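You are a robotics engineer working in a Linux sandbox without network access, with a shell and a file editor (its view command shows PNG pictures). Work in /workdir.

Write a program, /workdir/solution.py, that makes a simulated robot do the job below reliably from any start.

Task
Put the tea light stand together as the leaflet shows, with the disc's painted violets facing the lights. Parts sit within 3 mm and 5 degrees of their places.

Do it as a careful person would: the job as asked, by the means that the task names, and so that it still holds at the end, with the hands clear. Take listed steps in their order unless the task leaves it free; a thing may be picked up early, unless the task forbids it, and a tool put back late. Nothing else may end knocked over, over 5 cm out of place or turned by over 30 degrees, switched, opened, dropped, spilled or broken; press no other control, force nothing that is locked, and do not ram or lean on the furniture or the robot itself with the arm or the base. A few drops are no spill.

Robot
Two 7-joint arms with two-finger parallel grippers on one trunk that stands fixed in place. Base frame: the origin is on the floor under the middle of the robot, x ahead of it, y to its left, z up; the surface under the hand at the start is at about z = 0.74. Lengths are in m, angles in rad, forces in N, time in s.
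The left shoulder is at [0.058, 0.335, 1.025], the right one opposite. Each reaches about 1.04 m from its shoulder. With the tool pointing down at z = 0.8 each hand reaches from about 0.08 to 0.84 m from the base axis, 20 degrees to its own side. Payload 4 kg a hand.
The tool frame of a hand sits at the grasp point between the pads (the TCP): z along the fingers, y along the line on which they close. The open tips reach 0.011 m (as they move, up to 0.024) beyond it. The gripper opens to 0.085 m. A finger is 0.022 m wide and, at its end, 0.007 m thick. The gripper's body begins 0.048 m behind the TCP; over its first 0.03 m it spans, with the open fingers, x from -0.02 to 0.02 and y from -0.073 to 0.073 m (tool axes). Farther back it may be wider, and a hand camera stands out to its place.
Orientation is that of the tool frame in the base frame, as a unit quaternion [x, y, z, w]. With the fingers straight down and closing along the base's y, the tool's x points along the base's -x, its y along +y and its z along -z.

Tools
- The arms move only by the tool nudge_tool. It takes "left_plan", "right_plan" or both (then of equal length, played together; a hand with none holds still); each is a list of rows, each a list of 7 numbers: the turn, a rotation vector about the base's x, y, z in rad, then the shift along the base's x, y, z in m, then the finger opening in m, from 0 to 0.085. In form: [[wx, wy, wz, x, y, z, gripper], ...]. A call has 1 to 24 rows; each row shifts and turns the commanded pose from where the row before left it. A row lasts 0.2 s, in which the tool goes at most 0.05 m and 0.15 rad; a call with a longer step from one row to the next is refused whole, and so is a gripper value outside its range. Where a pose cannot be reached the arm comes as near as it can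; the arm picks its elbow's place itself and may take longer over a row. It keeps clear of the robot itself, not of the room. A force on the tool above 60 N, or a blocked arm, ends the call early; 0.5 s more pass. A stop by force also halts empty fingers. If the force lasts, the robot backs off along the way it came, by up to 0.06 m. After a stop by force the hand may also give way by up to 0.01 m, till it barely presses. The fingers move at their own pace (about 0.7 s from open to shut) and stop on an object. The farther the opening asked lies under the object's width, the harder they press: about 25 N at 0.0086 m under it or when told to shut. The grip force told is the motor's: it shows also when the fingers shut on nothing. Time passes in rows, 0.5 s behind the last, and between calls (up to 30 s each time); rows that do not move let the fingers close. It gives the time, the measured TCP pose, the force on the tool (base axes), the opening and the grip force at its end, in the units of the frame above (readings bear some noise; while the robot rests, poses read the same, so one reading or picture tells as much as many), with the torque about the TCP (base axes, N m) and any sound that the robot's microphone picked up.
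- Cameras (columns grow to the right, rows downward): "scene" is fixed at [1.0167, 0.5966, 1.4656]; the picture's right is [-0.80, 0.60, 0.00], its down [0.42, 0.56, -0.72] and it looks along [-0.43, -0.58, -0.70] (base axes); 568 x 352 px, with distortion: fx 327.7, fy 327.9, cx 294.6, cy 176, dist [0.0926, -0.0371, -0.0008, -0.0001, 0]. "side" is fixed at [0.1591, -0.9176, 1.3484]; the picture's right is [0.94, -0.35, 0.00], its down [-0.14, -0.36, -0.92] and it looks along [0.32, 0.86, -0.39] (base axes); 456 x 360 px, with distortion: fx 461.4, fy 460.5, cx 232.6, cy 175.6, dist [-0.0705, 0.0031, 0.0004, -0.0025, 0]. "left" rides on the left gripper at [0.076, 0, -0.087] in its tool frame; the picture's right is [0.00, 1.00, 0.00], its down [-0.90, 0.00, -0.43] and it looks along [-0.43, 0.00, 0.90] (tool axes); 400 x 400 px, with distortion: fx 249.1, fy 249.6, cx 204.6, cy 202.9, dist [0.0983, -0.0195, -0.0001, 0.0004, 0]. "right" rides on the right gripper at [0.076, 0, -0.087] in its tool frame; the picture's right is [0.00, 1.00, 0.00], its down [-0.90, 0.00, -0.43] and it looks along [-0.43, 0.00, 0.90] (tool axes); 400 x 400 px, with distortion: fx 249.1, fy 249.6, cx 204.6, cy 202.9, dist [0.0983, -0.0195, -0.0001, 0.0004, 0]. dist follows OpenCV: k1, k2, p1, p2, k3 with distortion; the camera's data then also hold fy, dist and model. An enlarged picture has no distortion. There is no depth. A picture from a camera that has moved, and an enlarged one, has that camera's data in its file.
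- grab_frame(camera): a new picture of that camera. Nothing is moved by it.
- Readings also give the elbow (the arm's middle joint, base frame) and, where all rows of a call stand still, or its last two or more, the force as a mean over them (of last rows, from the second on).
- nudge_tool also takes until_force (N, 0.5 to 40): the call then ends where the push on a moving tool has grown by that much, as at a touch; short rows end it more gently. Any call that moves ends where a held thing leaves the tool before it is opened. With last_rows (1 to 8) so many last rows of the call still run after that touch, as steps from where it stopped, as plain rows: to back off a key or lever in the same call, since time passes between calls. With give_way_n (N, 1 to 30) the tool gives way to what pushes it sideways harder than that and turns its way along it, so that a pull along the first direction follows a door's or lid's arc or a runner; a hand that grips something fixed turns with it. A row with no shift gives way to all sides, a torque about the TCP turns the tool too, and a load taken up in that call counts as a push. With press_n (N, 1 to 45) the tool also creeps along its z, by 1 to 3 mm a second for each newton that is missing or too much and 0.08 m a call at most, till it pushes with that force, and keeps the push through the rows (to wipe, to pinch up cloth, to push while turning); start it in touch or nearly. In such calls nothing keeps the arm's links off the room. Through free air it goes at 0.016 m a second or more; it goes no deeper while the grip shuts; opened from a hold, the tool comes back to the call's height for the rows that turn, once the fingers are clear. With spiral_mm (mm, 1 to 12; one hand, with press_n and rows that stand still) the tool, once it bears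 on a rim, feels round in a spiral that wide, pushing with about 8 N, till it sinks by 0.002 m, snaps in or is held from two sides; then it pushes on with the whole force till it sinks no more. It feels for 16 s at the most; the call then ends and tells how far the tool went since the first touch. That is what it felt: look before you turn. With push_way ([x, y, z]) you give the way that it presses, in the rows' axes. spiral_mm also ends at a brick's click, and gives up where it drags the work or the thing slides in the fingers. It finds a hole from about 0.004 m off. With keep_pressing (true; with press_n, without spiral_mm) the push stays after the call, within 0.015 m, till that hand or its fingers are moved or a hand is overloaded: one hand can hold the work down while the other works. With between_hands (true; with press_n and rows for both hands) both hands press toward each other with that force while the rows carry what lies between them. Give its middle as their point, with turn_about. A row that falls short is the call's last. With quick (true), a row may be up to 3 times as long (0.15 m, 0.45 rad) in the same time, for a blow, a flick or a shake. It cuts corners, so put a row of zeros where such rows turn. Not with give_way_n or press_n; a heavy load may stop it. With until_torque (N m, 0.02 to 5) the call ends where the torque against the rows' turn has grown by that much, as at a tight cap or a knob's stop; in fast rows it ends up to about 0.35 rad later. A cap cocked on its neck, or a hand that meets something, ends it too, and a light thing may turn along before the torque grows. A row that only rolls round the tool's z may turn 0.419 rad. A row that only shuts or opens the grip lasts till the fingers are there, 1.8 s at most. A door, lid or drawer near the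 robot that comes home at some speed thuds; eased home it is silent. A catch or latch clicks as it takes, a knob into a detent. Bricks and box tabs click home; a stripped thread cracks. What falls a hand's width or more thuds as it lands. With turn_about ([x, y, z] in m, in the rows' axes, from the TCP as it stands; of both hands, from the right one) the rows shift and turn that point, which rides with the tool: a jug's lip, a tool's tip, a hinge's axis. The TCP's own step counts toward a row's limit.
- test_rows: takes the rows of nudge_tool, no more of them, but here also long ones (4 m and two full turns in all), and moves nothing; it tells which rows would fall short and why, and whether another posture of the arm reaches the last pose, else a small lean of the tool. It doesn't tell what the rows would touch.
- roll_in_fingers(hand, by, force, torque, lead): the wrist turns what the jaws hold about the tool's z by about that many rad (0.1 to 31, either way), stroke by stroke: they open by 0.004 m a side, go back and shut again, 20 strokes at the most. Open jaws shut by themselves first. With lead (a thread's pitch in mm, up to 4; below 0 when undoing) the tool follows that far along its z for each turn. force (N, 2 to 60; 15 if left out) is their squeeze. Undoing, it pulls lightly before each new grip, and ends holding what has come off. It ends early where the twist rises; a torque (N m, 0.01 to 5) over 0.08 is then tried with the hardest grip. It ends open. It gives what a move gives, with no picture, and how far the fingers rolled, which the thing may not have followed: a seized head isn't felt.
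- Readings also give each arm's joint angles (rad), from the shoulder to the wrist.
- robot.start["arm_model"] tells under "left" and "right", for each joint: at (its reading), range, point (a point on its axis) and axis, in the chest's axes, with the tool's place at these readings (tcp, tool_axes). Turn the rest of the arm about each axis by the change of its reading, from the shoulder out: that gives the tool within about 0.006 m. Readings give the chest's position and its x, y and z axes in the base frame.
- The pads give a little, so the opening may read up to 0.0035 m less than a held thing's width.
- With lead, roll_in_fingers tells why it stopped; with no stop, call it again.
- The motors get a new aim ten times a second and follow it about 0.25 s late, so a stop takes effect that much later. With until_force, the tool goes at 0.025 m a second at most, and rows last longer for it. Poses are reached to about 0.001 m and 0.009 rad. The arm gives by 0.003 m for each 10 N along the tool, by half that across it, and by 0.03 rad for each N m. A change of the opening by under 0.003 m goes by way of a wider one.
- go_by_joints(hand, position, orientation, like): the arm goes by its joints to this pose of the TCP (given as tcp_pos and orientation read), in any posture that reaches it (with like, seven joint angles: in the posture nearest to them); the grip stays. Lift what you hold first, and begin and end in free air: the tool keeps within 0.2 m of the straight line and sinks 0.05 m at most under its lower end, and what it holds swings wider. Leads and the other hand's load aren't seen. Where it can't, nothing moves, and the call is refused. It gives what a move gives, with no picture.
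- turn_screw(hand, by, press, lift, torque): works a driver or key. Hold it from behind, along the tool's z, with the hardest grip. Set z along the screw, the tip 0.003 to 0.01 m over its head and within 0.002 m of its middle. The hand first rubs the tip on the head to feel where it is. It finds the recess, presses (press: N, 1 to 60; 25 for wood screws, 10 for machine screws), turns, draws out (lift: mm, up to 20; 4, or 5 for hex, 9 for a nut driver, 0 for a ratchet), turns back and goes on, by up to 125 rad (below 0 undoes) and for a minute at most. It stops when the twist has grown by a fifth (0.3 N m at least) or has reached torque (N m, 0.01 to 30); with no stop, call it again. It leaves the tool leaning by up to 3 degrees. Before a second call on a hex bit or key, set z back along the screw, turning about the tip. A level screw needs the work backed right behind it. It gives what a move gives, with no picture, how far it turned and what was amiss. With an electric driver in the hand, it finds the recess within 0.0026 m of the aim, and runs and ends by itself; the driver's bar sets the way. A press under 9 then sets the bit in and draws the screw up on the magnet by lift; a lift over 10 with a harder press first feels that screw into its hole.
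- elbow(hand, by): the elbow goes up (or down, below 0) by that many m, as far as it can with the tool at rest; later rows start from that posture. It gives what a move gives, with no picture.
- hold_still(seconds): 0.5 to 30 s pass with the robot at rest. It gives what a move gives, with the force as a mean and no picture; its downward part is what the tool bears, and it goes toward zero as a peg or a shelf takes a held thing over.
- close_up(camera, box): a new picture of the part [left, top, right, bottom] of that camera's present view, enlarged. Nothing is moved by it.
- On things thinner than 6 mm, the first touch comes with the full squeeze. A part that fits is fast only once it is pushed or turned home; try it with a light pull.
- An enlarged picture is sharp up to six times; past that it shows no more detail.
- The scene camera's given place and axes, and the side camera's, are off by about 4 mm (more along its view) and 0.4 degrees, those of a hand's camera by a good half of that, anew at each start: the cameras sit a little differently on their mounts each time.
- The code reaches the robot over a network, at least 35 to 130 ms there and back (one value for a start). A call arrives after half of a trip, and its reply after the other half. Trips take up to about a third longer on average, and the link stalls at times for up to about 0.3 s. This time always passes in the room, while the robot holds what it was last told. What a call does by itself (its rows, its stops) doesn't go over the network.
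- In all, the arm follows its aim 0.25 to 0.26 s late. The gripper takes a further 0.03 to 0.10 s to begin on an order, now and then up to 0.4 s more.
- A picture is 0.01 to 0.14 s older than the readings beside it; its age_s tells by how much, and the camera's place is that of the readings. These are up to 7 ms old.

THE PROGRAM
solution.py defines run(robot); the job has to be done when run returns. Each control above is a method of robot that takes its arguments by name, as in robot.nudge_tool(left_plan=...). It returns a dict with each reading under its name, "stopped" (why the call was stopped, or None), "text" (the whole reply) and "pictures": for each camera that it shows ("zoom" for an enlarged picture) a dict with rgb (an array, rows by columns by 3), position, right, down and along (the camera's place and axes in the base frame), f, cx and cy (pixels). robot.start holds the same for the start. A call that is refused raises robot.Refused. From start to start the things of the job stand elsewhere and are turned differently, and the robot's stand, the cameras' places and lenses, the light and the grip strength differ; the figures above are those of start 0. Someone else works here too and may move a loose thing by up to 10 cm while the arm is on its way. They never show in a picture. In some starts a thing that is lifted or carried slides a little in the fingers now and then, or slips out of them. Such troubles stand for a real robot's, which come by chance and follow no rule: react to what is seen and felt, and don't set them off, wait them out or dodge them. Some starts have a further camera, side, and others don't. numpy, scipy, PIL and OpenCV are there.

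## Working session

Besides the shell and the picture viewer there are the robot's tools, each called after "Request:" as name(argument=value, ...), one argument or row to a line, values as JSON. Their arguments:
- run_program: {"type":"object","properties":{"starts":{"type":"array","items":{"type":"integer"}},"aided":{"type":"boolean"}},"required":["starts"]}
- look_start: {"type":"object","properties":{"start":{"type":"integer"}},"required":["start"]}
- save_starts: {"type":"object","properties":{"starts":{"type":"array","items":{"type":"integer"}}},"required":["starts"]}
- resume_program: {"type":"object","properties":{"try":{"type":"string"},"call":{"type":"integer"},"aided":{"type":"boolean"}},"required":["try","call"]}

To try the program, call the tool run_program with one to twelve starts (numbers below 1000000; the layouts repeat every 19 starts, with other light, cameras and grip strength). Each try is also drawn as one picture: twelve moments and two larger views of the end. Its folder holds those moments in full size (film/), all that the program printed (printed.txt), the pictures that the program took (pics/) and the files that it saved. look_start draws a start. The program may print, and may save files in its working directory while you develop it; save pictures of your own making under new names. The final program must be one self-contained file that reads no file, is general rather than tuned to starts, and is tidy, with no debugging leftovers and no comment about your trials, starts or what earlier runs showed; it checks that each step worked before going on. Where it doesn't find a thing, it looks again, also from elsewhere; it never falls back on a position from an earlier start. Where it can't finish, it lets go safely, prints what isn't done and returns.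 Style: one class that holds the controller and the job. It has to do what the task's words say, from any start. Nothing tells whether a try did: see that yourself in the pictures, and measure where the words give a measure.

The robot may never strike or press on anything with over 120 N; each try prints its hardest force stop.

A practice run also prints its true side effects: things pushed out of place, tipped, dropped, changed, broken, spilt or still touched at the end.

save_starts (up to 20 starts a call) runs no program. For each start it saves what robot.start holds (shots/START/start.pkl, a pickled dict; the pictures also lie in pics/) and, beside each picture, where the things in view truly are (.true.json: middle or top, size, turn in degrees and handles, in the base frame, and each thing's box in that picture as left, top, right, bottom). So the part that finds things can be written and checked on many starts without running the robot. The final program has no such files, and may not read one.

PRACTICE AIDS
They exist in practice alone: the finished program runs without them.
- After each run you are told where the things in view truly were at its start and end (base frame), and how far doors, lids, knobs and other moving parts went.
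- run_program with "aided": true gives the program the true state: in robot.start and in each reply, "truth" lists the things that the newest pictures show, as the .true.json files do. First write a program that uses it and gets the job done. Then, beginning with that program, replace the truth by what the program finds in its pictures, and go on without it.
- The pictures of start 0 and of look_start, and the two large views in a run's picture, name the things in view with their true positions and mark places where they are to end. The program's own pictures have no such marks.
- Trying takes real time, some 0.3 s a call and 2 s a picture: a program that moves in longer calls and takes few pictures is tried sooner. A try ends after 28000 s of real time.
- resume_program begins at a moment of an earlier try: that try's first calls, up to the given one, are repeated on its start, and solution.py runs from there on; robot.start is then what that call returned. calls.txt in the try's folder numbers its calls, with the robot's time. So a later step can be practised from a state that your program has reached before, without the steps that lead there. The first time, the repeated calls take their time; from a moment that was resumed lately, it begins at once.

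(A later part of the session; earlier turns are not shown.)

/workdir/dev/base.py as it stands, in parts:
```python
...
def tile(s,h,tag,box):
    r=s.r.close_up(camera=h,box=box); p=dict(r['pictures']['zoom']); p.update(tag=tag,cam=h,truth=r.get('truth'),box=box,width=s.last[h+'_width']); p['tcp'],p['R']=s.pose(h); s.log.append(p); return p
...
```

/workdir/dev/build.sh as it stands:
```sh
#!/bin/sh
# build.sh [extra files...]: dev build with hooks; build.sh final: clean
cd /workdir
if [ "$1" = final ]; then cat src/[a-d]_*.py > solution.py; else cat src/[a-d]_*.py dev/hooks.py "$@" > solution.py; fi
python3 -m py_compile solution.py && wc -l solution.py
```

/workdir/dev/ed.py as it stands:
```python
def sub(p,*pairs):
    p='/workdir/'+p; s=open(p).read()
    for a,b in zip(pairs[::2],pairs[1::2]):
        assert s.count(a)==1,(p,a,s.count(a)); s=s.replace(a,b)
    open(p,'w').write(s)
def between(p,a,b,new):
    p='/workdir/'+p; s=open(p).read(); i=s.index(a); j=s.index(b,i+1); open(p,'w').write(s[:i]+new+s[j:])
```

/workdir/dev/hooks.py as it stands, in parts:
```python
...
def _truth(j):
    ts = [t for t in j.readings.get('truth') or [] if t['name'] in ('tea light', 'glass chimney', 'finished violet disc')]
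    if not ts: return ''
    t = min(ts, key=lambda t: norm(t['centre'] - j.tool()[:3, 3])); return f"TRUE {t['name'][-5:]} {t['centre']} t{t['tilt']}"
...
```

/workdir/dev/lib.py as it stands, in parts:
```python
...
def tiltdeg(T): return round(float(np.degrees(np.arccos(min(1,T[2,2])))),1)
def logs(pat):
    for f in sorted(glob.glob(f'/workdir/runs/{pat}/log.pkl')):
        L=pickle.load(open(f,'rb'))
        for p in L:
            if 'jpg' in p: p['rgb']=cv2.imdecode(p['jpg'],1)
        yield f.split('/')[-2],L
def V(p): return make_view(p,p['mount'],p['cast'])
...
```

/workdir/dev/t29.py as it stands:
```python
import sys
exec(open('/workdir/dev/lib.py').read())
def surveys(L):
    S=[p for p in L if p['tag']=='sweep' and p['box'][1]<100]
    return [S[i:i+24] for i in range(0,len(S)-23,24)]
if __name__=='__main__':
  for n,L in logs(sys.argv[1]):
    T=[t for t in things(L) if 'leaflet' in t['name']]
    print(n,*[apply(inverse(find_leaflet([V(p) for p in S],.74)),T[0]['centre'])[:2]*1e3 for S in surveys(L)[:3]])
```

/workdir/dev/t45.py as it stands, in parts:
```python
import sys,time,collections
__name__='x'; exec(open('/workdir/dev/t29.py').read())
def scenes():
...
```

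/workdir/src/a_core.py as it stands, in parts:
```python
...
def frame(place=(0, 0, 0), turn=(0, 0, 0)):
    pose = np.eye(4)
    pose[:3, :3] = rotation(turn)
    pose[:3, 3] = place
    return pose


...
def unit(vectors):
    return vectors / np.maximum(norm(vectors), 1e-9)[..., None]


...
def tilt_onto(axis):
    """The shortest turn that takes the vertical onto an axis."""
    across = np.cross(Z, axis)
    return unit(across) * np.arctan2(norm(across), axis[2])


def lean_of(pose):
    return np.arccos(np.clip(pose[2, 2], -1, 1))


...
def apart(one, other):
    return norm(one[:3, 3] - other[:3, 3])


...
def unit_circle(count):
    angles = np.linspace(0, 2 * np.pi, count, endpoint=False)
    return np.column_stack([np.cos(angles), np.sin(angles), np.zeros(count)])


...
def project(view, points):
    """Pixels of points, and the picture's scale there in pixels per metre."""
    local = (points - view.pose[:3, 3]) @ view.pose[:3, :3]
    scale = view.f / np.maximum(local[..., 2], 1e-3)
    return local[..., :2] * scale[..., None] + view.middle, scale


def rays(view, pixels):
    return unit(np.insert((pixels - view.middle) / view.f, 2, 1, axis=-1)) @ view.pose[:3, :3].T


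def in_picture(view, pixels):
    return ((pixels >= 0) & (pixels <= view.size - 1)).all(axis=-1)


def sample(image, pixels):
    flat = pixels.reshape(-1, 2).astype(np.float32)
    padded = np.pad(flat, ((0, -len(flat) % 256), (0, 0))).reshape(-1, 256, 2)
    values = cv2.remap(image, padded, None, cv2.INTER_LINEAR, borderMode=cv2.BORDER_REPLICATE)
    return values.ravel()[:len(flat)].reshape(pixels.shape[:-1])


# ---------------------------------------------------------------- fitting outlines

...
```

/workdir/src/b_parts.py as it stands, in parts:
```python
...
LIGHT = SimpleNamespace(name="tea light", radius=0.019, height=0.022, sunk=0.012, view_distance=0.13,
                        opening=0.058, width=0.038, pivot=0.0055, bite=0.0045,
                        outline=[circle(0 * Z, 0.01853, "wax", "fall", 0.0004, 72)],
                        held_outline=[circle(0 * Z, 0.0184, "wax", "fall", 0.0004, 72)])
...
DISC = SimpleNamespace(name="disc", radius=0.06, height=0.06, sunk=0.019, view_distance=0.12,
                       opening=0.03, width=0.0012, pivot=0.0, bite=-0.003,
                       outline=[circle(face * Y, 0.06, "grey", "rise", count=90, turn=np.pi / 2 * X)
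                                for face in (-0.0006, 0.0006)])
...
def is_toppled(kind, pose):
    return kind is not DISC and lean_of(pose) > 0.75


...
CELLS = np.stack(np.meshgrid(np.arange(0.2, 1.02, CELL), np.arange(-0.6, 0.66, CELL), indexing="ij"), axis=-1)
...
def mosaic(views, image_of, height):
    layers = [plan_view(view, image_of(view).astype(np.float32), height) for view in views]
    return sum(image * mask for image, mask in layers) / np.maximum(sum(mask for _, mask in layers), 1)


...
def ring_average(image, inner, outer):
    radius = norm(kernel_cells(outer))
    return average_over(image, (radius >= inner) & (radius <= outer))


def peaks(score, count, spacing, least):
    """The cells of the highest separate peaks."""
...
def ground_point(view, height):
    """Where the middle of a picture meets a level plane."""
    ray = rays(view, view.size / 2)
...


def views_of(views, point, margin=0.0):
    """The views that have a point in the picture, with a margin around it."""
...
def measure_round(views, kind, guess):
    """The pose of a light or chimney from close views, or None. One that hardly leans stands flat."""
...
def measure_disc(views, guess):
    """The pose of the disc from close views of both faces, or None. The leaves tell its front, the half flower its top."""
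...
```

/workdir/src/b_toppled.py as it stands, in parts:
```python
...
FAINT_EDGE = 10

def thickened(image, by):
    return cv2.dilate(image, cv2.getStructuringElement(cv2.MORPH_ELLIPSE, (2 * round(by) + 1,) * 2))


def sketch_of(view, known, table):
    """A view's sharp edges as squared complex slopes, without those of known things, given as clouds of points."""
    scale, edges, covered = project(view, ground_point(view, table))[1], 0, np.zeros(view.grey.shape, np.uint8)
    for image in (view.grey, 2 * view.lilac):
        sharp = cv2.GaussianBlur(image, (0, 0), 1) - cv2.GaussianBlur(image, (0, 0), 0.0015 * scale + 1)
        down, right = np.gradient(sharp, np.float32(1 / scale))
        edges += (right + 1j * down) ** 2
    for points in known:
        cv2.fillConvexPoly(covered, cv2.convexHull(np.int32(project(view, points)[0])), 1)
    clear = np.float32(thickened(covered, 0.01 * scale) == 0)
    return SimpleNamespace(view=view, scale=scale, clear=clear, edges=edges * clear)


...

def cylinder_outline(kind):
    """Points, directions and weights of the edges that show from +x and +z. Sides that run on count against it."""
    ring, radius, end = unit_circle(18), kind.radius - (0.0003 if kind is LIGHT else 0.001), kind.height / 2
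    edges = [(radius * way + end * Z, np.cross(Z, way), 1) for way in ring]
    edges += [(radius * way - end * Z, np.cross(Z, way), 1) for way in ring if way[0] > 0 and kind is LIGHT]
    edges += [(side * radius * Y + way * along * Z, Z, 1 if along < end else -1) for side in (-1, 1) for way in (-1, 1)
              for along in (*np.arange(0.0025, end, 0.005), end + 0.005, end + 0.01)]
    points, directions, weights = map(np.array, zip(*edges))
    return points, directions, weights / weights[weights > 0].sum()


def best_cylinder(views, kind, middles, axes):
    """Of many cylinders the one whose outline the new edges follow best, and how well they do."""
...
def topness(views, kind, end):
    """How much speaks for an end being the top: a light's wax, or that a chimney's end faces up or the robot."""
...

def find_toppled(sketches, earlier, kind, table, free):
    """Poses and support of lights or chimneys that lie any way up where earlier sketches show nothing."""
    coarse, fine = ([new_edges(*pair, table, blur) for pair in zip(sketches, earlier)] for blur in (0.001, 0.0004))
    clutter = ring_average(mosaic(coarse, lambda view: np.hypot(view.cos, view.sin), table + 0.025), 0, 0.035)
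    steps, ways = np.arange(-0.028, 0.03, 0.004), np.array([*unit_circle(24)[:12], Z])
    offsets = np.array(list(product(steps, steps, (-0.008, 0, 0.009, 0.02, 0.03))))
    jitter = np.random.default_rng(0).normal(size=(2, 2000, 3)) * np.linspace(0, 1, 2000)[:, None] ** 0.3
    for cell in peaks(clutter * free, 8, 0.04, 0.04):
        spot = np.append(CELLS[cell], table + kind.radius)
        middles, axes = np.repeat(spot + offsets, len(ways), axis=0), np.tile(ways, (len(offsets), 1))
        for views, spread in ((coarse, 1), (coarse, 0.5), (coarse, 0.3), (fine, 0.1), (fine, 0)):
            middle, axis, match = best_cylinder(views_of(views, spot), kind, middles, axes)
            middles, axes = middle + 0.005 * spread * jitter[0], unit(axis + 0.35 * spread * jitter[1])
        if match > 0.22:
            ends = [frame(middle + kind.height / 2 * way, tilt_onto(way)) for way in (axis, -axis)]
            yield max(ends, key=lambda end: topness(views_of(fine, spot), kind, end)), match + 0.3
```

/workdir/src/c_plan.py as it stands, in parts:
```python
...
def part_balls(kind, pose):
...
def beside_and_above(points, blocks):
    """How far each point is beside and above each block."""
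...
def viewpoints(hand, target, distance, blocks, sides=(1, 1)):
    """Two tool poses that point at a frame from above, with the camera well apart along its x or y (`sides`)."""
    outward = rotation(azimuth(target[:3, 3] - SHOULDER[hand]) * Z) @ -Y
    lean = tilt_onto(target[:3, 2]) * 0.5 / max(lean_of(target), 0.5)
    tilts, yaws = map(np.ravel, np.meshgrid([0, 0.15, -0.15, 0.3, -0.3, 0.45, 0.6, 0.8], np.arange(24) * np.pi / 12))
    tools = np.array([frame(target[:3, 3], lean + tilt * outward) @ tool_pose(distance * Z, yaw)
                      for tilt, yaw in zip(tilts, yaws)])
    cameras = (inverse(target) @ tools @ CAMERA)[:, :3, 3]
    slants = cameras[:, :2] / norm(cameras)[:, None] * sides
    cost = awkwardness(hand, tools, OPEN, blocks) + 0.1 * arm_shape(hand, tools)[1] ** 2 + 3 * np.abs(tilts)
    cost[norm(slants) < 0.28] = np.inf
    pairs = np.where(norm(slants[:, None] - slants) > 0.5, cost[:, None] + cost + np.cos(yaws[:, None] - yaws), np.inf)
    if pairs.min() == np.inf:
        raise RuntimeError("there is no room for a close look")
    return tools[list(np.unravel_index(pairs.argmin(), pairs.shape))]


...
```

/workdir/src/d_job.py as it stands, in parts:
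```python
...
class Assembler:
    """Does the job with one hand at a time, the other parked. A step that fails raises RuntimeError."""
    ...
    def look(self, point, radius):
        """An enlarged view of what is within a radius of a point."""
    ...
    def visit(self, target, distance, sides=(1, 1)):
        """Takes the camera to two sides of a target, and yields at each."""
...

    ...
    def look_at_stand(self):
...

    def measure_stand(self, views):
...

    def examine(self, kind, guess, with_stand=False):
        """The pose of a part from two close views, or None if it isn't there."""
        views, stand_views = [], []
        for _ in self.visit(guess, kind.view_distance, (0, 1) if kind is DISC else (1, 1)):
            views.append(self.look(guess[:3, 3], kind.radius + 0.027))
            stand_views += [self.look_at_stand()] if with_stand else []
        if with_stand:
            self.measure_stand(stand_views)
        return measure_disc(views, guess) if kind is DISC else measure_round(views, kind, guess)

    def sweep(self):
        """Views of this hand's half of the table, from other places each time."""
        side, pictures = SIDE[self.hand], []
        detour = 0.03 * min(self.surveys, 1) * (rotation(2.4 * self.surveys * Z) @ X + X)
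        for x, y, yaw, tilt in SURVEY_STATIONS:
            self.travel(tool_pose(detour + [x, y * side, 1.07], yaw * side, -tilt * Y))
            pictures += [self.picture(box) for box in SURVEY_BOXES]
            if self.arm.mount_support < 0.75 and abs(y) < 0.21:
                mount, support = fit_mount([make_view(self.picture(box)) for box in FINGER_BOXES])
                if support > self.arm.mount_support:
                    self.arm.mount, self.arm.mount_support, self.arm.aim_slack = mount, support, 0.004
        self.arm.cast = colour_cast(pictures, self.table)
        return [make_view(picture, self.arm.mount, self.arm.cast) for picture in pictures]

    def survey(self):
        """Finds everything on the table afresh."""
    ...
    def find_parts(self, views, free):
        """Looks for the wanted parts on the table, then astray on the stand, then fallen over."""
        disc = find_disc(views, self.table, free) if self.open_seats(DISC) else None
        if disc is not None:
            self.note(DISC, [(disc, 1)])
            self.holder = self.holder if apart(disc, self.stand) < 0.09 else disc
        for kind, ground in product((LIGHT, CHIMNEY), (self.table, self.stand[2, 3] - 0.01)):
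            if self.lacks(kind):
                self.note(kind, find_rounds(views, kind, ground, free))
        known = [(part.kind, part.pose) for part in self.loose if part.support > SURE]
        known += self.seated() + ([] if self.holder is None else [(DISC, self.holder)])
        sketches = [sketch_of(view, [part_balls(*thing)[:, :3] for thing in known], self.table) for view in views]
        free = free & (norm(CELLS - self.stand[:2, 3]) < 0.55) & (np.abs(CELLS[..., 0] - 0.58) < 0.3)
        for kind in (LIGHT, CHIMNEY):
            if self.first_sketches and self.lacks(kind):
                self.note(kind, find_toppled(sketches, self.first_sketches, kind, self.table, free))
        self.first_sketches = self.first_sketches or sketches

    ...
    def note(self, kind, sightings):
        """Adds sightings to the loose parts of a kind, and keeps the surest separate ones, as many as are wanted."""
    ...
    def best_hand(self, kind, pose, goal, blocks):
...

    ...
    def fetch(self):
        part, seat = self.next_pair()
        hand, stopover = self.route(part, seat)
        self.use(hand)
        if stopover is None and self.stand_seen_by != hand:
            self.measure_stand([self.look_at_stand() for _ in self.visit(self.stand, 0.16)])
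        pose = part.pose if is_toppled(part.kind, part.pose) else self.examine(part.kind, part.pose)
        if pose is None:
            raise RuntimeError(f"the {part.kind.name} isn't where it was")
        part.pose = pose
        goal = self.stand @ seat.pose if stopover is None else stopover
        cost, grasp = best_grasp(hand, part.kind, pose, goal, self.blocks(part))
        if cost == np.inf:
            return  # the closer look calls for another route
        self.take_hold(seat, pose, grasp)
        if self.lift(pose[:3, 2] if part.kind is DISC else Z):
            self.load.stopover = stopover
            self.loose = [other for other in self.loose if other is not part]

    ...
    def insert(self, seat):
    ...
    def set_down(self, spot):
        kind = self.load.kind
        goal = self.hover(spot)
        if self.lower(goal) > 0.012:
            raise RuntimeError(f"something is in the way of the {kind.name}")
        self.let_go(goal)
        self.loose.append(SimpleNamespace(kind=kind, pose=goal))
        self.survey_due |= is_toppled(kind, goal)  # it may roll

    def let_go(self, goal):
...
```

```bash
cd /workdir && cat > /tmp/e.py <<'E'
import sys; sys.path.insert(0,'/workdir/dev')
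from ed import *
between('src/b_toppled.py','def sketch_of(','def cylinder_outline(','''def sketch_of(view, table, known=()):
    """A view with its sharp edges as squared complex slopes, but for those of known things, given as clouds of points."""
    scale, edges, covered = project(view, ground_point(view, table))[1], 0, np.zeros(view.grey.shape, np.uint8)
    for image in (view.grey, 2 * view.lilac):
        down, right = np.gradient(blurred(image, 1) - blurred(image, 0.0015 * scale + 1), np.float32(1 / scale))
        edges += (right + 1j * down) ** 2
    for points in known:
        cv2.fillConvexPoly(covered, cv2.convexHull(np.int32(project(view, points)[0])), 1)
    clear = np.float32(thickened(covered, 0.01 * scale) == 0)
    return SimpleNamespace(**vars(view), scale=scale, clear=clear, edges=edges * clear)


def changes(sketch, earlier, table):
    """A sketch without the edges that an earlier one from about the same place has too."""
    camera = sketch.pose[:3, 3]
    ways = rays(sketch, np.moveaxis(np.indices(sketch.edges.shape)[::-1], 0, -1))
    pixels = project(earlier, camera + ways * (table + 0.015 - camera[2]) / np.minimum(ways[..., 2:], -0.1))[0]
    now, before = (blurred(abs(one.edges), 0.0007 * one.scale) for one in (sketch, earlier))
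    parallax = 0.004 + 0.05 * apart(sketch.pose, earlier.pose)
    new = now > 2 * sample(thickened(before, parallax * earlier.scale), pixels)
    clear = sketch.clear * in_picture(earlier, pixels)
    return SimpleNamespace(**{**vars(sketch), "clear": clear, "edges": sketch.edges * clear * new})


def edge_ways(sketch, blur):
    """A sketch with the way across its edges as a doubled angle. Faint edges count like strong ones."""
    edges = sketch.edges
    cos, sin, strength = (blurred(image, blur * sketch.scale) for image in (edges.real, edges.imag, abs(edges)))
    full = np.sqrt(strength * thickened(strength, 0.0015 * sketch.scale)) + FAINT_EDGE ** 2
    return SimpleNamespace(**vars(sketch), cos=cos / full, sin=sin / full)


''')
s=open('src/b_toppled.py').read(); s=s[:s.index('def find_toppled(')]+'''def fit_toppled(sketches, kind, spot):
    """The pose of a light or chimney that lies any way up near a spot, and how well it matches."""
    coarse, fine = ([edge_ways(sketch, blur) for sketch in sketches] for blur in (0.001, 0.0004))
    steps, ways = np.arange(-0.028, 0.03, 0.004), np.array([*unit_circle(24)[:12], Z])
    offsets = np.array(list(product(steps, steps, (-0.008, 0, 0.009, 0.02, 0.03))))
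    middles, axes = np.repeat(spot + offsets, len(ways), axis=0), np.tile(ways, (len(offsets), 1))
    jitter = np.random.default_rng(0).normal(size=(2, 2000, 3)) * np.linspace(0, 1, 2000)[:, None] ** 0.3
    for views, spread in ((coarse, 1), (coarse, 0.5), (coarse, 0.3), (fine, 0.1), (fine, 0)):
        middle, axis, match = best_cylinder(views, kind, middles, axes)
        middles, axes = middle + 0.005 * spread * jitter[0], unit(axis + 0.35 * spread * jitter[1])
    ends = [frame(middle + kind.height / 2 * way, tilt_onto(way)) for way in (axis, -axis)]
    return max(ends, key=lambda end: topness(sketches, kind, end)), match


def find_toppled(sketches, kind, table, free):
    """Poses and support of lights or chimneys that lie any way up, from sketches of what has changed."""
    clutter = mosaic([edge_ways(sketch, 0.001) for sketch in sketches], lambda view: np.hypot(view.cos, view.sin), table + 0.025)
    for cell in peaks(ring_average(clutter, 0, 0.035) * free, 8, 0.04, 0.04):
        spot = np.append(CELLS[cell], table + kind.radius)
        pose, match = fit_toppled(views_of(sketches, spot), kind, spot)
        if match > 0.2:
            yield pose, match + 0.3


def measure_toppled(views, kind, middle):
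    """The pose of a toppled light or chimney from close views, or None."""
    pose, match = fit_toppled([sketch_of(view, middle[2]) for view in views], kind, middle)
    return pose if match > 0.22 else None
'''
open('src/b_toppled.py','w').write(s)
sub('src/b_toppled.py','''def thickened(image, by):
    return cv2.dilate(image, cv2.getStructuringElement(cv2.MORPH_ELLIPSE, (2 * round(by) + 1,) * 2))


''','')
sub('src/a_core.py','''# ---------------------------------------------------------------- fitting outlines''','''def blurred(image, by):
    return cv2.GaussianBlur(image, (0, 0), by)


def thickened(image, by):
    return cv2.dilate(image, cv2.getStructuringElement(cv2.MORPH_ELLIPSE, (2 * round(by) + 1,) * 2))


# ---------------------------------------------------------------- fitting outlines''')
import re
s=open('src/b_parts.py').read(); s=re.sub(r'cv2\.GaussianBlur\((.*?), \(0, 0\), ',r'blurred(\1, ',s); open('src/b_parts.py','w').write(s)
sub('src/c_plan.py','''    lean = tilt_onto(target[:3, 2]) * 0.5 / max(lean_of(target), 0.5)
''','''    lean = np.cross(Z, target[:3, 2]) * 0.5 / max(np.sin(lean_of(target)), 0.5)
''')
between('src/d_job.py','    def examine(','    def sweep(','''    def examine(self, kind, guess, with_stand=False):
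        """The pose of a part from two close views, or None if it isn't there."""
        if is_toppled(kind, guess):
            middle = guess @ frame(-kind.height / 2 * Z)
            return measure_toppled([self.look(middle[:3, 3], 3 * kind.radius) for _ in self.visit(middle, 0.14)],
                                   kind, middle[:3, 3])
        views, stand_views = [], []
        for _ in self.visit(guess, kind.view_distance, (0, 1) if kind is DISC else (1, 1)):
            views.append(self.look(guess[:3, 3], kind.radius + 0.027))
            stand_views += [self.look_at_stand()] if with_stand else []
        if with_stand:
            self.measure_stand(stand_views)
        return measure_disc(views, guess) if kind is DISC else measure_round(views, kind, guess)

''')
sub('src/d_job.py','part.pose if is_toppled(part.kind, part.pose) else self.examine(','self.examine(','''        self.survey_due |= is_toppled(kind, goal)  # it may roll
''','')
sub('dev/hooks.py',' find_disc ',' find_disc fit_toppled ')
E
python3 /tmp/e.py
cat > dev/x4.py <<'E'

_DONE = {}
_route = Assembler.route
def _route2(self, part, seat):
    kind = part.kind; n = _DONE.get(kind.name, 0)
    rng = np.random.default_rng(int(self.stand[0, 3] * 1e7) + len(_LOG))
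    flip = kind is LIGHT and n == 1 and is_toppled(kind, part.pose) and _DONE.setdefault('flip', rng.random() < .5)
    if kind is DISC or (n and not flip): return _route(self, part, seat)
    blocks = self.blocks(part)
    for _ in range(300):
        mid = np.array([*(self.stand[:2, 3] + rng.uniform([-.17, -.3], [.1, .05])), self.table + (.011 if flip else kind.radius) + .003]); a = rng.uniform(0, 6.28)
        way = unit(np.array([.001, 0, -1])) if flip else np.array([np.cos(a), np.sin(a), 0])
        pose = frame(mid + kind.height / 2 * way, tilt_onto(way))
        if mid[0] > .4 and beside_and_above(part_balls(kind, pose)[:, :3], blocks[1:])[0].min() > .02:
            cost, hand = self.best_hand(kind, part.pose, pose, blocks)
            if cost < 9:
                _DONE[kind.name] = n + 1; _DONE['lose'] = 1
                return hand, pose
    return _route(self, part, seat)
Assembler.route = _route2
_set_down = Assembler.set_down
def _set_down2(self, spot):
    _set_down(self, spot)
    print('set', _truth(self))
    if _DONE.pop('lose', 0): self.survey_due = True
Assembler.set_down = _set_down2
E
dev/build.sh dev/x4.py
```

```text
1695 solution.py
```

Request:
run_program(
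  starts=[228,229,230,231],
  aided=true,
)

```text
start 228: the program ran to its end; ended at 52 s after 46 calls; force stops 0; side effects: none; picture: runs/022_start228/film.png
truly, at the start (base frame, m): tea light stand middle [0.66, 0.167, 0.755], turned -140.0 degrees; finished violet disc middle [0.721, 0.396, 0.81], turned -94.0 degrees; tea light middle [0.48, -0.057, 0.751], turned 51.0 degrees; glass chimney middle [0.749, -0.057, 0.781], turned -106.0 degrees; tea light middle [0.65, -0.155, 0.756], turned 93.0 degrees; glass chimney middle [0.574, -0.031, 0.772], turned -33.0 degrees; tea light board middle [0.713, -0.05, 0.744], turned -90.0 degrees
truly, at the end (base frame, m): tea light stand middle [0.66, 0.167, 0.755], turned -140.0 degrees; finished violet disc middle [0.721, 0.396, 0.81], turned -94.0 degrees; tea light middle [0.48, -0.057, 0.751], turned 51.0 degrees; glass chimney middle [0.749, -0.057, 0.781], turned -106.0 degrees; tea light middle [0.65, -0.155, 0.756], turned 93.0 degrees; glass chimney middle [0.574, -0.031, 0.772], turned -33.0 degrees; red tub middle [0.646, -0.647, 0.758], turned -87.0 degrees; brush box middle [0.67, -0.573, 0.75], turned 1.0 degrees; tea light board middle [0.713, -0.05, 0.744], turned -90.0 degrees
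for view in views]
                ~~~~~~~~~^^^^^^^^^^^^^^^^^^^^^^^^^^^^^^^^^^^^^^^^^^^^^^^^^^^^^^^^^^^^^^^^^^
  File "solution.py", line 737, in sketch_of
    scale, edges, covered = project(view, ground_point(view, table))[1], 0, np.zeros(view.grey.shape, np.uint8)
                                          ~~~~~~~~~~~~^^^^^^^^^^^^^
  File "solution.py", line 475, in ground_point
    return view.pose[:3, 3] + ray * (height - view.pose[2, 3]) / min(ray[2], -0.1)
                                     ~~~~~~~^~~~~~~~~~~~~~~~~
ValueError: setting an array element with a sequence. The requested array has an inhomogeneous shape after 1 dimensions. The detected shape was (6,) + inhomogeneous part.

start 229: the program ran to its end; ended at 47 s after 44 calls; force stops 0; side effects: none; picture: runs/022_start229/film.png
truly, at the start (base frame, m): tea light stand middle [0.465, 0.069, 0.755], turned 174.0 degrees; finished violet disc middle [0.596, 0.298, 0.81], turned -108.0 degrees; tea light middle [0.573, -0.199, 0.76], turned -139.0 degrees; glass chimney middle [0.415, -0.085, 0.772], turned 74.0 degrees; tea light middle [0.668, 0.136, 0.751], turned -102.0 degrees; glass chimney middle [0.588, -0.31, 0.772], turned -149.0 degrees; tea light board middle [0.613, -0.15, 0.744], turned -90.0 degrees; violet disc holder middle [0.599, 0.298, 0.756], turned -108.0 degrees
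truly, at the end (base frame, m): tea light stand middle [0.465, 0.069, 0.755], turned 174.0 degrees; finished violet disc middle [0.596, 0.298, 0.81], turned -108.0 degrees; tea light middle [0.573, -0.199, 0.76], turned -139.0 degrees; glass chimney middle [0.415, -0.085, 0.772], turned 74.0 degrees; tea light middle [0.668, 0.136, 0.751], turned -102.0 degrees; glass chimney middle [0.588, -0.31, 0.772], turned -149.0 degrees; tea light board middle [0.613, -0.15, 0.744], turned -90.0 degrees; brush box middle [0.57, -0.673, 0.75], turned 1.0 degrees; red tub middle [0.546, -0.746, 0.758], turned -87.0 degrees
for view in views]
                ~~~~~~~~~^^^^^^^^^^^^^^^^^^^^^^^^^^^^^^^^^^^^^^^^^^^^^^^^^^^^^^^^^^^^^^^^^^
  File "solution.py", line 737, in sketch_of
    scale, edges, covered = project(view, ground_point(view, table))[1], 0, np.zeros(view.grey.shape, np.uint8)
                                          ~~~~~~~~~~~~^^^^^^^^^^^^^
  File "solution.py", line 475, in ground_point
    return view.pose[:3, 3] + ray * (height - view.pose[2, 3]) / min(ray[2], -0.1)
                                     ~~~~~~~^~~~~~~~~~~~~~~~~
ValueError: setting an array element with a sequence. The requested array has an inhomogeneous shape after 1 dimensions. The detected shape was (6,) + inhomogeneous part.

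start 230: the program ran to its end; ended at 49 s after 45 calls; force stops 0; side effects: none; picture: runs/022_start230/film.png
truly, at the start (base frame, m): tea light stand middle [0.512, 0.199, 0.755], turned -50.0 degrees; finished violet disc middle [0.571, 0.412, 0.81], turned -87.0 degrees; tea light middle [0.472, 0.026, 0.758], turned 19.0 degrees; glass chimney middle [0.618, -0.155, 0.778], turned -75.0 degrees; tea light middle [0.579, -0.232, 0.751], turned 36.0 degrees; glass chimney middle [0.402, -0.018, 0.772], turned -35.0 degrees; tea light board middle [0.563, -0.05, 0.744], turned -90.0 degrees; violet disc holder middle [0.574, 0.412, 0.756], turned -87.0 degrees; tea light leaflet middle [0.794, 0.144, 0.873], turned -90.0 degrees
truly, at the end (base frame, m): tea light stand middle [0.512, 0.199, 0.755], turned -50.0 degrees; finished violet disc middle [0.571, 0.412, 0.81], turned -87.0 degrees; tea light middle [0.472, 0.026, 0.758], turned 19.0 degrees; glass chimney middle [0.618, -0.155, 0.778], turned -75.0 degrees; tea light middle [0.579, -0.232, 0.751], turned 36.0 degrees; glass chimney middle [0.402, -0.018, 0.772], turned -35.0 degrees; red tub middle [0.496, -0.646, 0.758], turned -87.0 degrees; brush box middle [0.52, -0.573, 0.75], turned 1.0 degrees; tea light board middle [0.563, -0.05, 0.744], turned -90.0 degrees
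for view in views]
                ~~~~~~~~~^^^^^^^^^^^^^^^^^^^^^^^^^^^^^^^^^^^^^^^^^^^^^^^^^^^^^^^^^^^^^^^^^^
  File "solution.py", line 737, in sketch_of
    scale, edges, covered = project(view, ground_point(view, table))[1], 0, np.zeros(view.grey.shape, np.uint8)
                                          ~~~~~~~~~~~~^^^^^^^^^^^^^
  File "solution.py", line 475, in ground_point
    return view.pose[:3, 3] + ray * (height - view.pose[2, 3]) / min(ray[2], -0.1)
                                     ~~~~~~~^~~~~~~~~~~~~~~~~
ValueError: setting an array element with a sequence. The requested array has an inhomogeneous shape after 1 dimensions. The detected shape was (6,) + inhomogeneous part.

start 231: the program ran to its end; ended at 51 s after 46 calls; force stops 0; side effects: none; picture: runs/022_start231/film.png
truly, at the start (base frame, m): tea light stand middle [0.545, 0.122, 0.755], turned -100.0 degrees; finished violet disc middle [0.561, 0.314, 0.81], turned -91.0 degrees; tea light middle [0.557, -0.043, 0.756], turned 120.0 degrees; glass chimney middle [0.421, -0.019, 0.772], turned 10.0 degrees; tea light middle [0.684, -0.31, 0.751], turned -177.0 degrees; glass chimney middle [0.476, -0.296, 0.772], turned 171.0 degrees; tea light board middle [0.563, -0.146, 0.744], turned -94.0 degrees; violet disc holder middle [0.564, 0.314, 0.756], turned -91.0 degrees; tea light leaflet middle [0.787, 0.135, 0.873], turned -95.0 degrees
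truly, at the end (base frame, m): tea light stand middle [0.545, 0.122, 0.755], turned -100.0 degrees; finished violet disc middle [0.561, 0.314, 0.81], turned -91.0 degrees; tea light middle [0.557, -0.043, 0.756], turned 120.0 degrees; glass chimney middle [0.421, -0.019, 0.772], turned 10.0 degrees; tea light middle [0.684, -0.31, 0.751], turned -177.0 degrees; glass chimney middle [0.476, -0.296, 0.772], turned 171.0 degrees; tea light board middle [0.563, -0.146, 0.744], turned -94.0 degrees; brush box middle [0.52, -0.673, 0.75], turned 1.0 degrees; red tub middle [0.496, -0.746, 0.758], turned -87.0 degrees
for view in views]
                ~~~~~~~~~^^^^^^^^^^^^^^^^^^^^^^^^^^^^^^^^^^^^^^^^^^^^^^^^^^^^^^^^^^^^^^^^^^
  File "solution.py", line 737, in sketch_of
    scale, edges, covered = project(view, ground_point(view, table))[1], 0, np.zeros(view.grey.shape, np.uint8)
                                          ~~~~~~~~~~~~^^^^^^^^^^^^^
  File "solution.py", line 475, in ground_point
    return view.pose[:3, 3] + ray * (height - view.pose[2, 3]) / min(ray[2], -0.1)
                                     ~~~~~~~^~~~~~~~~~~~~~~~~
ValueError: setting an array element with a sequence. The requested array has an inhomogeneous shape after 1 dimensions. The detected shape was (6,) + inhomogeneous part.
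```

```bash
cd /workdir && cat > /tmp/e.py <<'E'
import sys; sys.path.insert(0,'/workdir/dev')
from ed import *
sub('src/d_job.py','''        sketches = [sketch_of(view, [part_balls(*thing)[:, :3] for thing in known], self.table) for view in views]
''','''        sketches = [sketch_of(view, self.table, [part_balls(*thing)[:, :3] for thing in known]) for view in views]
''','''                self.note(kind, find_toppled(sketches, self.first_sketches, kind, self.table, free))
''','''                new = [changes(sketch, earlier, self.table) for sketch, earlier in zip(sketches, self.first_sketches)]
                self.note(kind, find_toppled(new, kind, self.table, free))
''')
E
python3 /tmp/e.py
cat > dev/t46.py <<'E'
# replays survey() on logged views: t46.py RUN 'seats done per survey'
import sys,time
__name__='x'; exec(open('/workdir/dev/t29.py').read())
for n,L in logs(sys.argv[1]):
    j=Assembler(SimpleNamespace(start={})); j.take_posture=lambda:0; j.use=lambda h:setattr(j,'hand',h)
    for k,done in eval(sys.argv[2]).items():
        S=surveys(L)[k]; j.sweep=lambda:[V(p) for p in S if p['cam']==j.hand]
        for i in done: j.seats[i].state='done'
        t=time.time(); j.survey(); print(n,k,f'{time.time()-t:.0f}s',*[f'{p.kind.name[0]}{(1e3*p.pose[:3,3]).round()} t{tiltdeg(p.pose):.0f} s{p.support:.2f}' for p in j.loose])
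E
python3 dev/t46.py 020_start222 '{0:[],1:[]}' && python3 -m pyflakes solution.py 2>/dev/null | head; dev/build.sh dev/x4.py
```

```text
020_start222 0 8s d[581. 414. 809.] t3 s1.00 t[613.   3. 771.] t2 s0.96 t[ 866. -134.  762.] t1 s0.77 c[481. -60. 806.] t1 s0.76 c[444.  76. 805.] t1 s0.71
020_start222 1 19s d[581. 414. 809.] t3 s1.00 t[743. 488. 741.] t178 s0.73 t[437. 387. 758.] t89 s0.68 c[377. 497. 759.] t91 s0.76 c[444.  76. 805.] t1 s0.73
1696 solution.py
```

Request:
run_program(
  starts=[228,229,230,231],
  aided=true,
)

```text
start 228: the program ran to its end; ended at 816 s after 530 calls; force stops 0; side effects: none; picture: runs/023_start228/film.png
truly, at the start (base frame, m): tea light stand middle [0.66, 0.167, 0.755], turned -140.0 degrees; finished violet disc middle [0.721, 0.396, 0.81], turned -94.0 degrees; tea light middle [0.48, -0.057, 0.751], turned 51.0 degrees; glass chimney middle [0.749, -0.057, 0.781], turned -106.0 degrees; tea light middle [0.65, -0.155, 0.756], turned 93.0 degrees; glass chimney middle [0.574, -0.031, 0.772], turned -33.0 degrees; tea light board middle [0.713, -0.05, 0.744], turned -90.0 degrees
truly, at the end (base frame, m): tea light stand middle [0.66, 0.167, 0.755], turned -139.0 degrees; finished violet disc middle [0.686, 0.136, 0.811], turned -139.0 degrees; tea light middle [0.69, 0.218, 0.769], turned 140.0 degrees; glass chimney middle [0.69, 0.22, 0.79], turned -113.0 degrees; tea light middle [0.605, 0.145, 0.769], turned 178.0 degrees; glass chimney middle [0.605, 0.147, 0.79], turned 17.0 degrees; red tub middle [0.646, -0.647, 0.758], turned -87.0 degrees; brush box middle [0.67, -0.573, 0.75], turned 1.0 degrees; violet disc holder middle [0.722, 0.396, 0.756], turned -94.0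 degrees
set TRUE light [0.496, 0.174, 0.759] t90
Setback: the tea light slipped out of the fingers.
set TRUE light [0.538, 0.263, 0.759] t90
set TRUE light [0.602, 0.309, 0.751] t0
set TRUE imney [0.509, -0.106, 0.766] t90
set TRUE imney [0.491, 0.188, 0.772] t0
The stand is assembled.

start 229: the program ran to its end; ended at 563 s after 371 calls; force stops 0; side effects: none; picture: runs/023_start229/film.png
truly, at the start (base frame, m): tea light stand middle [0.465, 0.069, 0.755], turned 174.0 degrees; finished violet disc middle [0.596, 0.298, 0.81], turned -108.0 degrees; tea light middle [0.573, -0.199, 0.76], turned -139.0 degrees; glass chimney middle [0.415, -0.085, 0.772], turned 74.0 degrees; tea light middle [0.668, 0.136, 0.751], turned -102.0 degrees; glass chimney middle [0.588, -0.31, 0.772], turned -149.0 degrees; tea light board middle [0.613, -0.15, 0.744], turned -90.0 degrees; violet disc holder middle [0.599, 0.298, 0.756], turned -108.0 degrees
truly, at the end (base frame, m): tea light stand middle [0.465, 0.069, 0.755], turned 174.0 degrees; finished violet disc middle [0.459, 0.029, 0.811], turned 174.0 degrees; tea light middle [0.523, 0.083, 0.769], turned -104.0 degrees; glass chimney middle [0.523, 0.082, 0.79], turned 6.0 degrees; tea light middle [0.411, 0.095, 0.769], turned 180.0 degrees; glass chimney middle [0.412, 0.095, 0.79], turned -100.0 degrees; brush box middle [0.57, -0.673, 0.75], turned 1.0 degrees; red tub middle [0.546, -0.746, 0.758], turned -87.0 degrees; violet disc holder middle [0.598, 0.298, 0.756], turned -108.0 degrees
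Setback: the tea light has been moved.
set TRUE imney [0.443, -0.15, 0.766] t90
set 
The stand is assembled.

start 230: the program ran to its end; ended at 525 s after 347 calls; force stops 0; side effects: none; picture: runs/023_start230/film.png
truly, at the start (base frame, m): tea light stand middle [0.512, 0.199, 0.755], turned -50.0 degrees; finished violet disc middle [0.571, 0.412, 0.81], turned -87.0 degrees; tea light middle [0.472, 0.026, 0.758], turned 19.0 degrees; glass chimney middle [0.618, -0.155, 0.778], turned -75.0 degrees; tea light middle [0.579, -0.232, 0.751], turned 36.0 degrees; glass chimney middle [0.402, -0.018, 0.772], turned -35.0 degrees; tea light board middle [0.563, -0.05, 0.744], turned -90.0 degrees; violet disc holder middle [0.574, 0.412, 0.756], turned -87.0 degrees; tea light leaflet middle [0.794, 0.144, 0.873], turned -90.0 degrees
truly, at the end (base frame, m): tea light stand middle [0.511, 0.197, 0.755], turned -51.0 degrees; finished violet disc middle [0.543, 0.221, 0.811], turned -51.0 degrees; tea light middle [0.531, 0.141, 0.769], turned -71.0 degrees; glass chimney middle [0.531, 0.142, 0.79], turned 30.0 degrees; tea light middle [0.46, 0.227, 0.769], turned 121.0 degrees; glass chimney middle [0.379, 0.049, 0.766], turned -142.0 degrees; red tub middle [0.496, -0.646, 0.758], turned -87.0 degrees; brush box middle [0.52, -0.573, 0.75], turned 1.0 degrees; violet disc holder middle [0.573, 0.412, 0.756], turned -87.0 degrees
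Setback: the arm fell short.
Setback: the tea light can't be set down as it is held.
Setback: the tea light can't be set down as it is held.
Setback: the tea light can't be set down as it is held.
Setback: the tea light can't be set down as it is held.
set TRUE light [0.63, 0.281, 0.751] t0
set TRUE imney [0.412, 0.09, 0.765] t90
Setback: the chimney slipped out of the fingers.
Not in place: chimney.

start 231: the program ran to its end; ended at 645 s after 427 calls; force stops 0; side effects: none; picture: runs/023_start231/film.png
truly, at the start (base frame, m): tea light stand middle [0.545, 0.122, 0.755], turned -100.0 degrees; finished violet disc middle [0.561, 0.314, 0.81], turned -91.0 degrees; tea light middle [0.557, -0.043, 0.756], turned 120.0 degrees; glass chimney middle [0.421, -0.019, 0.772], turned 10.0 degrees; tea light middle [0.684, -0.31, 0.751], turned -177.0 degrees; glass chimney middle [0.476, -0.296, 0.772], turned 171.0 degrees; tea light board middle [0.563, -0.146, 0.744], turned -94.0 degrees; violet disc holder middle [0.564, 0.314, 0.756], turned -91.0 degrees; tea light leaflet middle [0.787, 0.135, 0.873], turned -95.0 degrees
truly, at the end (base frame, m): tea light stand middle [0.545, 0.122, 0.755], turned -100.0 degrees; finished violet disc middle [0.584, 0.112, 0.811], turned -100.0 degrees; tea light middle [0.515, 0.07, 0.769], turned 63.0 degrees; glass chimney middle [0.516, 0.07, 0.79], turned 46.0 degrees; tea light middle [0.535, 0.18, 0.769], turned -93.0 degrees; glass chimney middle [0.535, 0.181, 0.79], turned 36.0 degrees; brush box middle [0.52, -0.673, 0.75], turned 1.0 degrees; red tub middle [0.496, -0.746, 0.758], turned -87.0 degrees; violet disc holder middle [0.564, 0.314, 0.756], turned -91.0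 degrees
set TRUE light [0.571, -0.141, 0.768] t90
set TRUE light [0.427, 0.237, 0.751] t0
set TRUE imney [0.428, -0.102, 0.766] t90
set TRUE imney [0.428, 0.247, 0.772] t0
The stand is assembled.
```

```bash
cd /workdir && grep -B12 -m1 "STOP" runs/023_start228/trace.txt | grep -v "deliver\|set_down\|hover\|take_hold ->" | cut -c1-230; echo; grep -B4 -m1 "fell short" runs/023_start230/trace.txt | cut -c1-250;  echo; grep -B12 -m1 "STOP" runs/023_start230/trace.txt | grep -v "deliver\|set_down\|hover\|take_hold ->"| cut -c1-250; grep -h "^ *[0-9.]* #[ 0-9]* .    fit_toppled (v v) " runs/023*/trace.txt | sed 's/.*fit_toppled (v v)//' | awk '{print $1,$NF}' | tr '\n' ' '
```

```text
 323.2 # 91 r    measure_round (v v) tea light <[604.5 145.7 780.3] y-139.6 t[-0. -0.]> -> <[604.4 144.4 780.5] y-0.0 t[ 0. -0.]> 0.0s
 323.2 # 91 r  fetch 
 323.2 # 91 r    next_pair  -> (tea light<[487.7 168.  758.1] y-55.8 t[ 49.5 -74.7]> tea light<[-56. -20.  10.] y0.0 t[0. 0.]>) 0.0s
 323.2 # 91 r    route  tea light<[487.7 168.  758.1] y-55.8 t[ 49.5 -74.7]> tea light<[-56. -20.  10.] y0.0 t[0. 0.]> -> (right <[598.  310.  762.3] y0.0 t[0. 0.]>) 0.9s
 326.7 # 91 r    travel <[453.2 151.8 889.2] y148.3 t[  9.3 -18.3]> miss 1.0 strain 0.00 twist 1.47 q [0.92, 0.68, -0.07, 1.48, 0.34, 0.69, 1.42]
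 331.8 # 92 r    travel <[453.2 151.8 889.2] y-16.9 t[  9.3 -18.3]> miss 2.1 strain 0.00 twist -1.41 q [1.35, 0.74, 0.66, 1.5, -0.43, 0.71, -0.88]
 331.8 # 93 r    fit_toppled (v v) tea light [0.5, 0.17, 0.76] -> (<[486.5 166.9 759.4] y-55.9 t[ 49.5 -74.7]> 0.4485) 0.3s
 331.8 # 93 r    take_hold  tea light<[-56. -20.  10.] y0.0 t[0. 0.]> <[486.5 166.9 759.4] y-55.9 t[ 49.5 -74.7]> <[480.4 162.8 772.4] y-146.5 t[ 24.7 -37.2]>
 341.5 # 93 r      travel <[460.  149.3 797. ] y-146.5 t[ 24.7 -37.2]> miss 3.1 strain 0.45 twist 0.36 q [1.65, 1.08, 1.0, 1.97, 0.77, -0.49, 1.57]
 344.3 # 93 r      creep  (<[466.1 153.4 789.6] y-146.5 t[ 24.7 -37.2]> <[480.4 162.8 772.4] y-146.5 t[ 24.7 -37.2]>) 0.0050 4 -> False <[479.4 163.  771.3] y-146.6 t[ 24.6 -37.1]> w 0.0584 F [0.7, -0.4, -0.2] in  TRUE light [0.49
 345.7 # 93 r      grip  0.0000 -> None <[479.6 162.9 770.8] y-146.6 t[ 24.6 -37.1]> w 0.0379 F [-0.3, -0.5, 0.0] in  TRUE light [0.496, 0.174, 0.759] t90
 348.2 # 93 r    STOP stopped in row 5 (right hand): the held thing left the tool; the commanded pose is now the measured one <[479.  162.8 802.3] y-146.6 t[ 24.7 -37.1]> 0.0 TRUE light [0.462, 0.155, 0.751] t180 sition: [0.0001, 

 141.3 # 45 l    set_down  <[451.2 108.5 762.1] y54.0 t[-52.9 -72.8]>
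 141.3 # 45 l      hover  <[451.2 108.5 762.1] y54.0 t[-52.9 -72.8]>
 141.3 # 45 l        carry [[565, -234, 805], [525, -177, 809], [490, -119, 811], [464, -61, 861], [449, -3, 862], [444, 53, 846], [443, 111, 824]]
 156.2 # 45 l        travel <[443.8 111.5 824.6] y135.3 t[-22.2 -41.3]> miss 34.9 strain 0.00 twist -0.19 q [-0.19, 1.43, -1.5, 2.53, 2.3, 1.67, 1.31]
 156.2 # 45 l        !! hover RuntimeError('the arm fell short')

 501.5 #141 r    fit_toppled (v v) chimney [0.41, 0.09, 0.76] -> (<[392.2 116.3 763.4] y37.4 t[-70.3 -55. ]> 0.4436) 0.4s
 501.5 #141 r    take_hold  chimney<[-56. -20.  53.] y0.0 t[0. 0.]> <[392.2 116.3 763.4] y37.4 t[-70.3 -55. ]> <[405.4  99.4 767.8] y128.0 t[-34.9 -27.3]>
 508.2 #141 r      travel <[378.9 133.3 812. ] y128.0 t[-34.9 -27.3]> miss 2.2 strain 0.00 twist 0.80 q [1.24, 1.18, -0.12, 0.92, 0.7, 1.6, 0.73]
 511.9 #141 r      creep  (<[386.8 123.2 798.7] y128.0 t[-34.9 -27.3]> <[405.4  99.4 767.8] y128.0 t[-34.9 -27.3]>) 0.0050 4 -> False <[405.9  99.5 769. ] y127.6 t[-34.9 -27.1]> w 0.0725 F [0.1, -0.4, -0.4] in  TRUE imney [0.412, 0.09, 0.765] t90
 513.8 #141 r      grip  0.0000 -> None <[405.5 101.1 769.9] y127.8 t[-34.8 -27.3]> w 0.0508 F [-0.8, -0.2, 1.9] in  TRUE imney [0.413, 0.091, 0.766] t90
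 515.4 #142 r    fit_held_round v chimney <[405.2 100.1 798.5] y127.7 t[-34.8 -27.5]> <[392.8 116.  791.9] y37.5 t[-70.4 -55. ]> -> <[392.2 116.3 794.8] y39.8 t[-71.1 -57.2]> 0.1s
 515.4 #142 r    measure_load  -> None <[405.2 100.1 798.5] y127.7 t[-34.8 -27.5]> w 0.0508 F [0.1, -0.2, 0.2] in <[ 17.4  -0.4 -11.9] y117.7 t[ -0.9 -46.9]> TRUE imney [0.413, 0.09, 0.794] t90
 515.4 #142 r        carry [[405, 100, 805], [361, 138, 813], [327, 177, 820], [312, 215, 825], [319, 254, 826], [344, 292, 828], [380, 331, 834]]
 517.8 #142 r        STOP stopped in row 4 (right hand): the held thing left the tool; the commanded pose is now the measured one <[364.7 140.2 814.6] y127.9 t[-23.  -18.9]> 0.0002 TRUE imney [0.394, 0.06, 0.766] t90 -0.0001, -0.0002, 1.0247] chest a
tea 0.3s tea 0.3s tea 0.3s tea 0.3s tea 0.3s tea 0.3s tea 0.3s tea 0.3s tea 0.3s chimney 0.4s chimney 0.4s chimney 0.4s chimney 0.4s chimney 0.4s chimney 0.4s chimney 0.4s tea 0.3s tea 0.3s chimney 0.4s 
```

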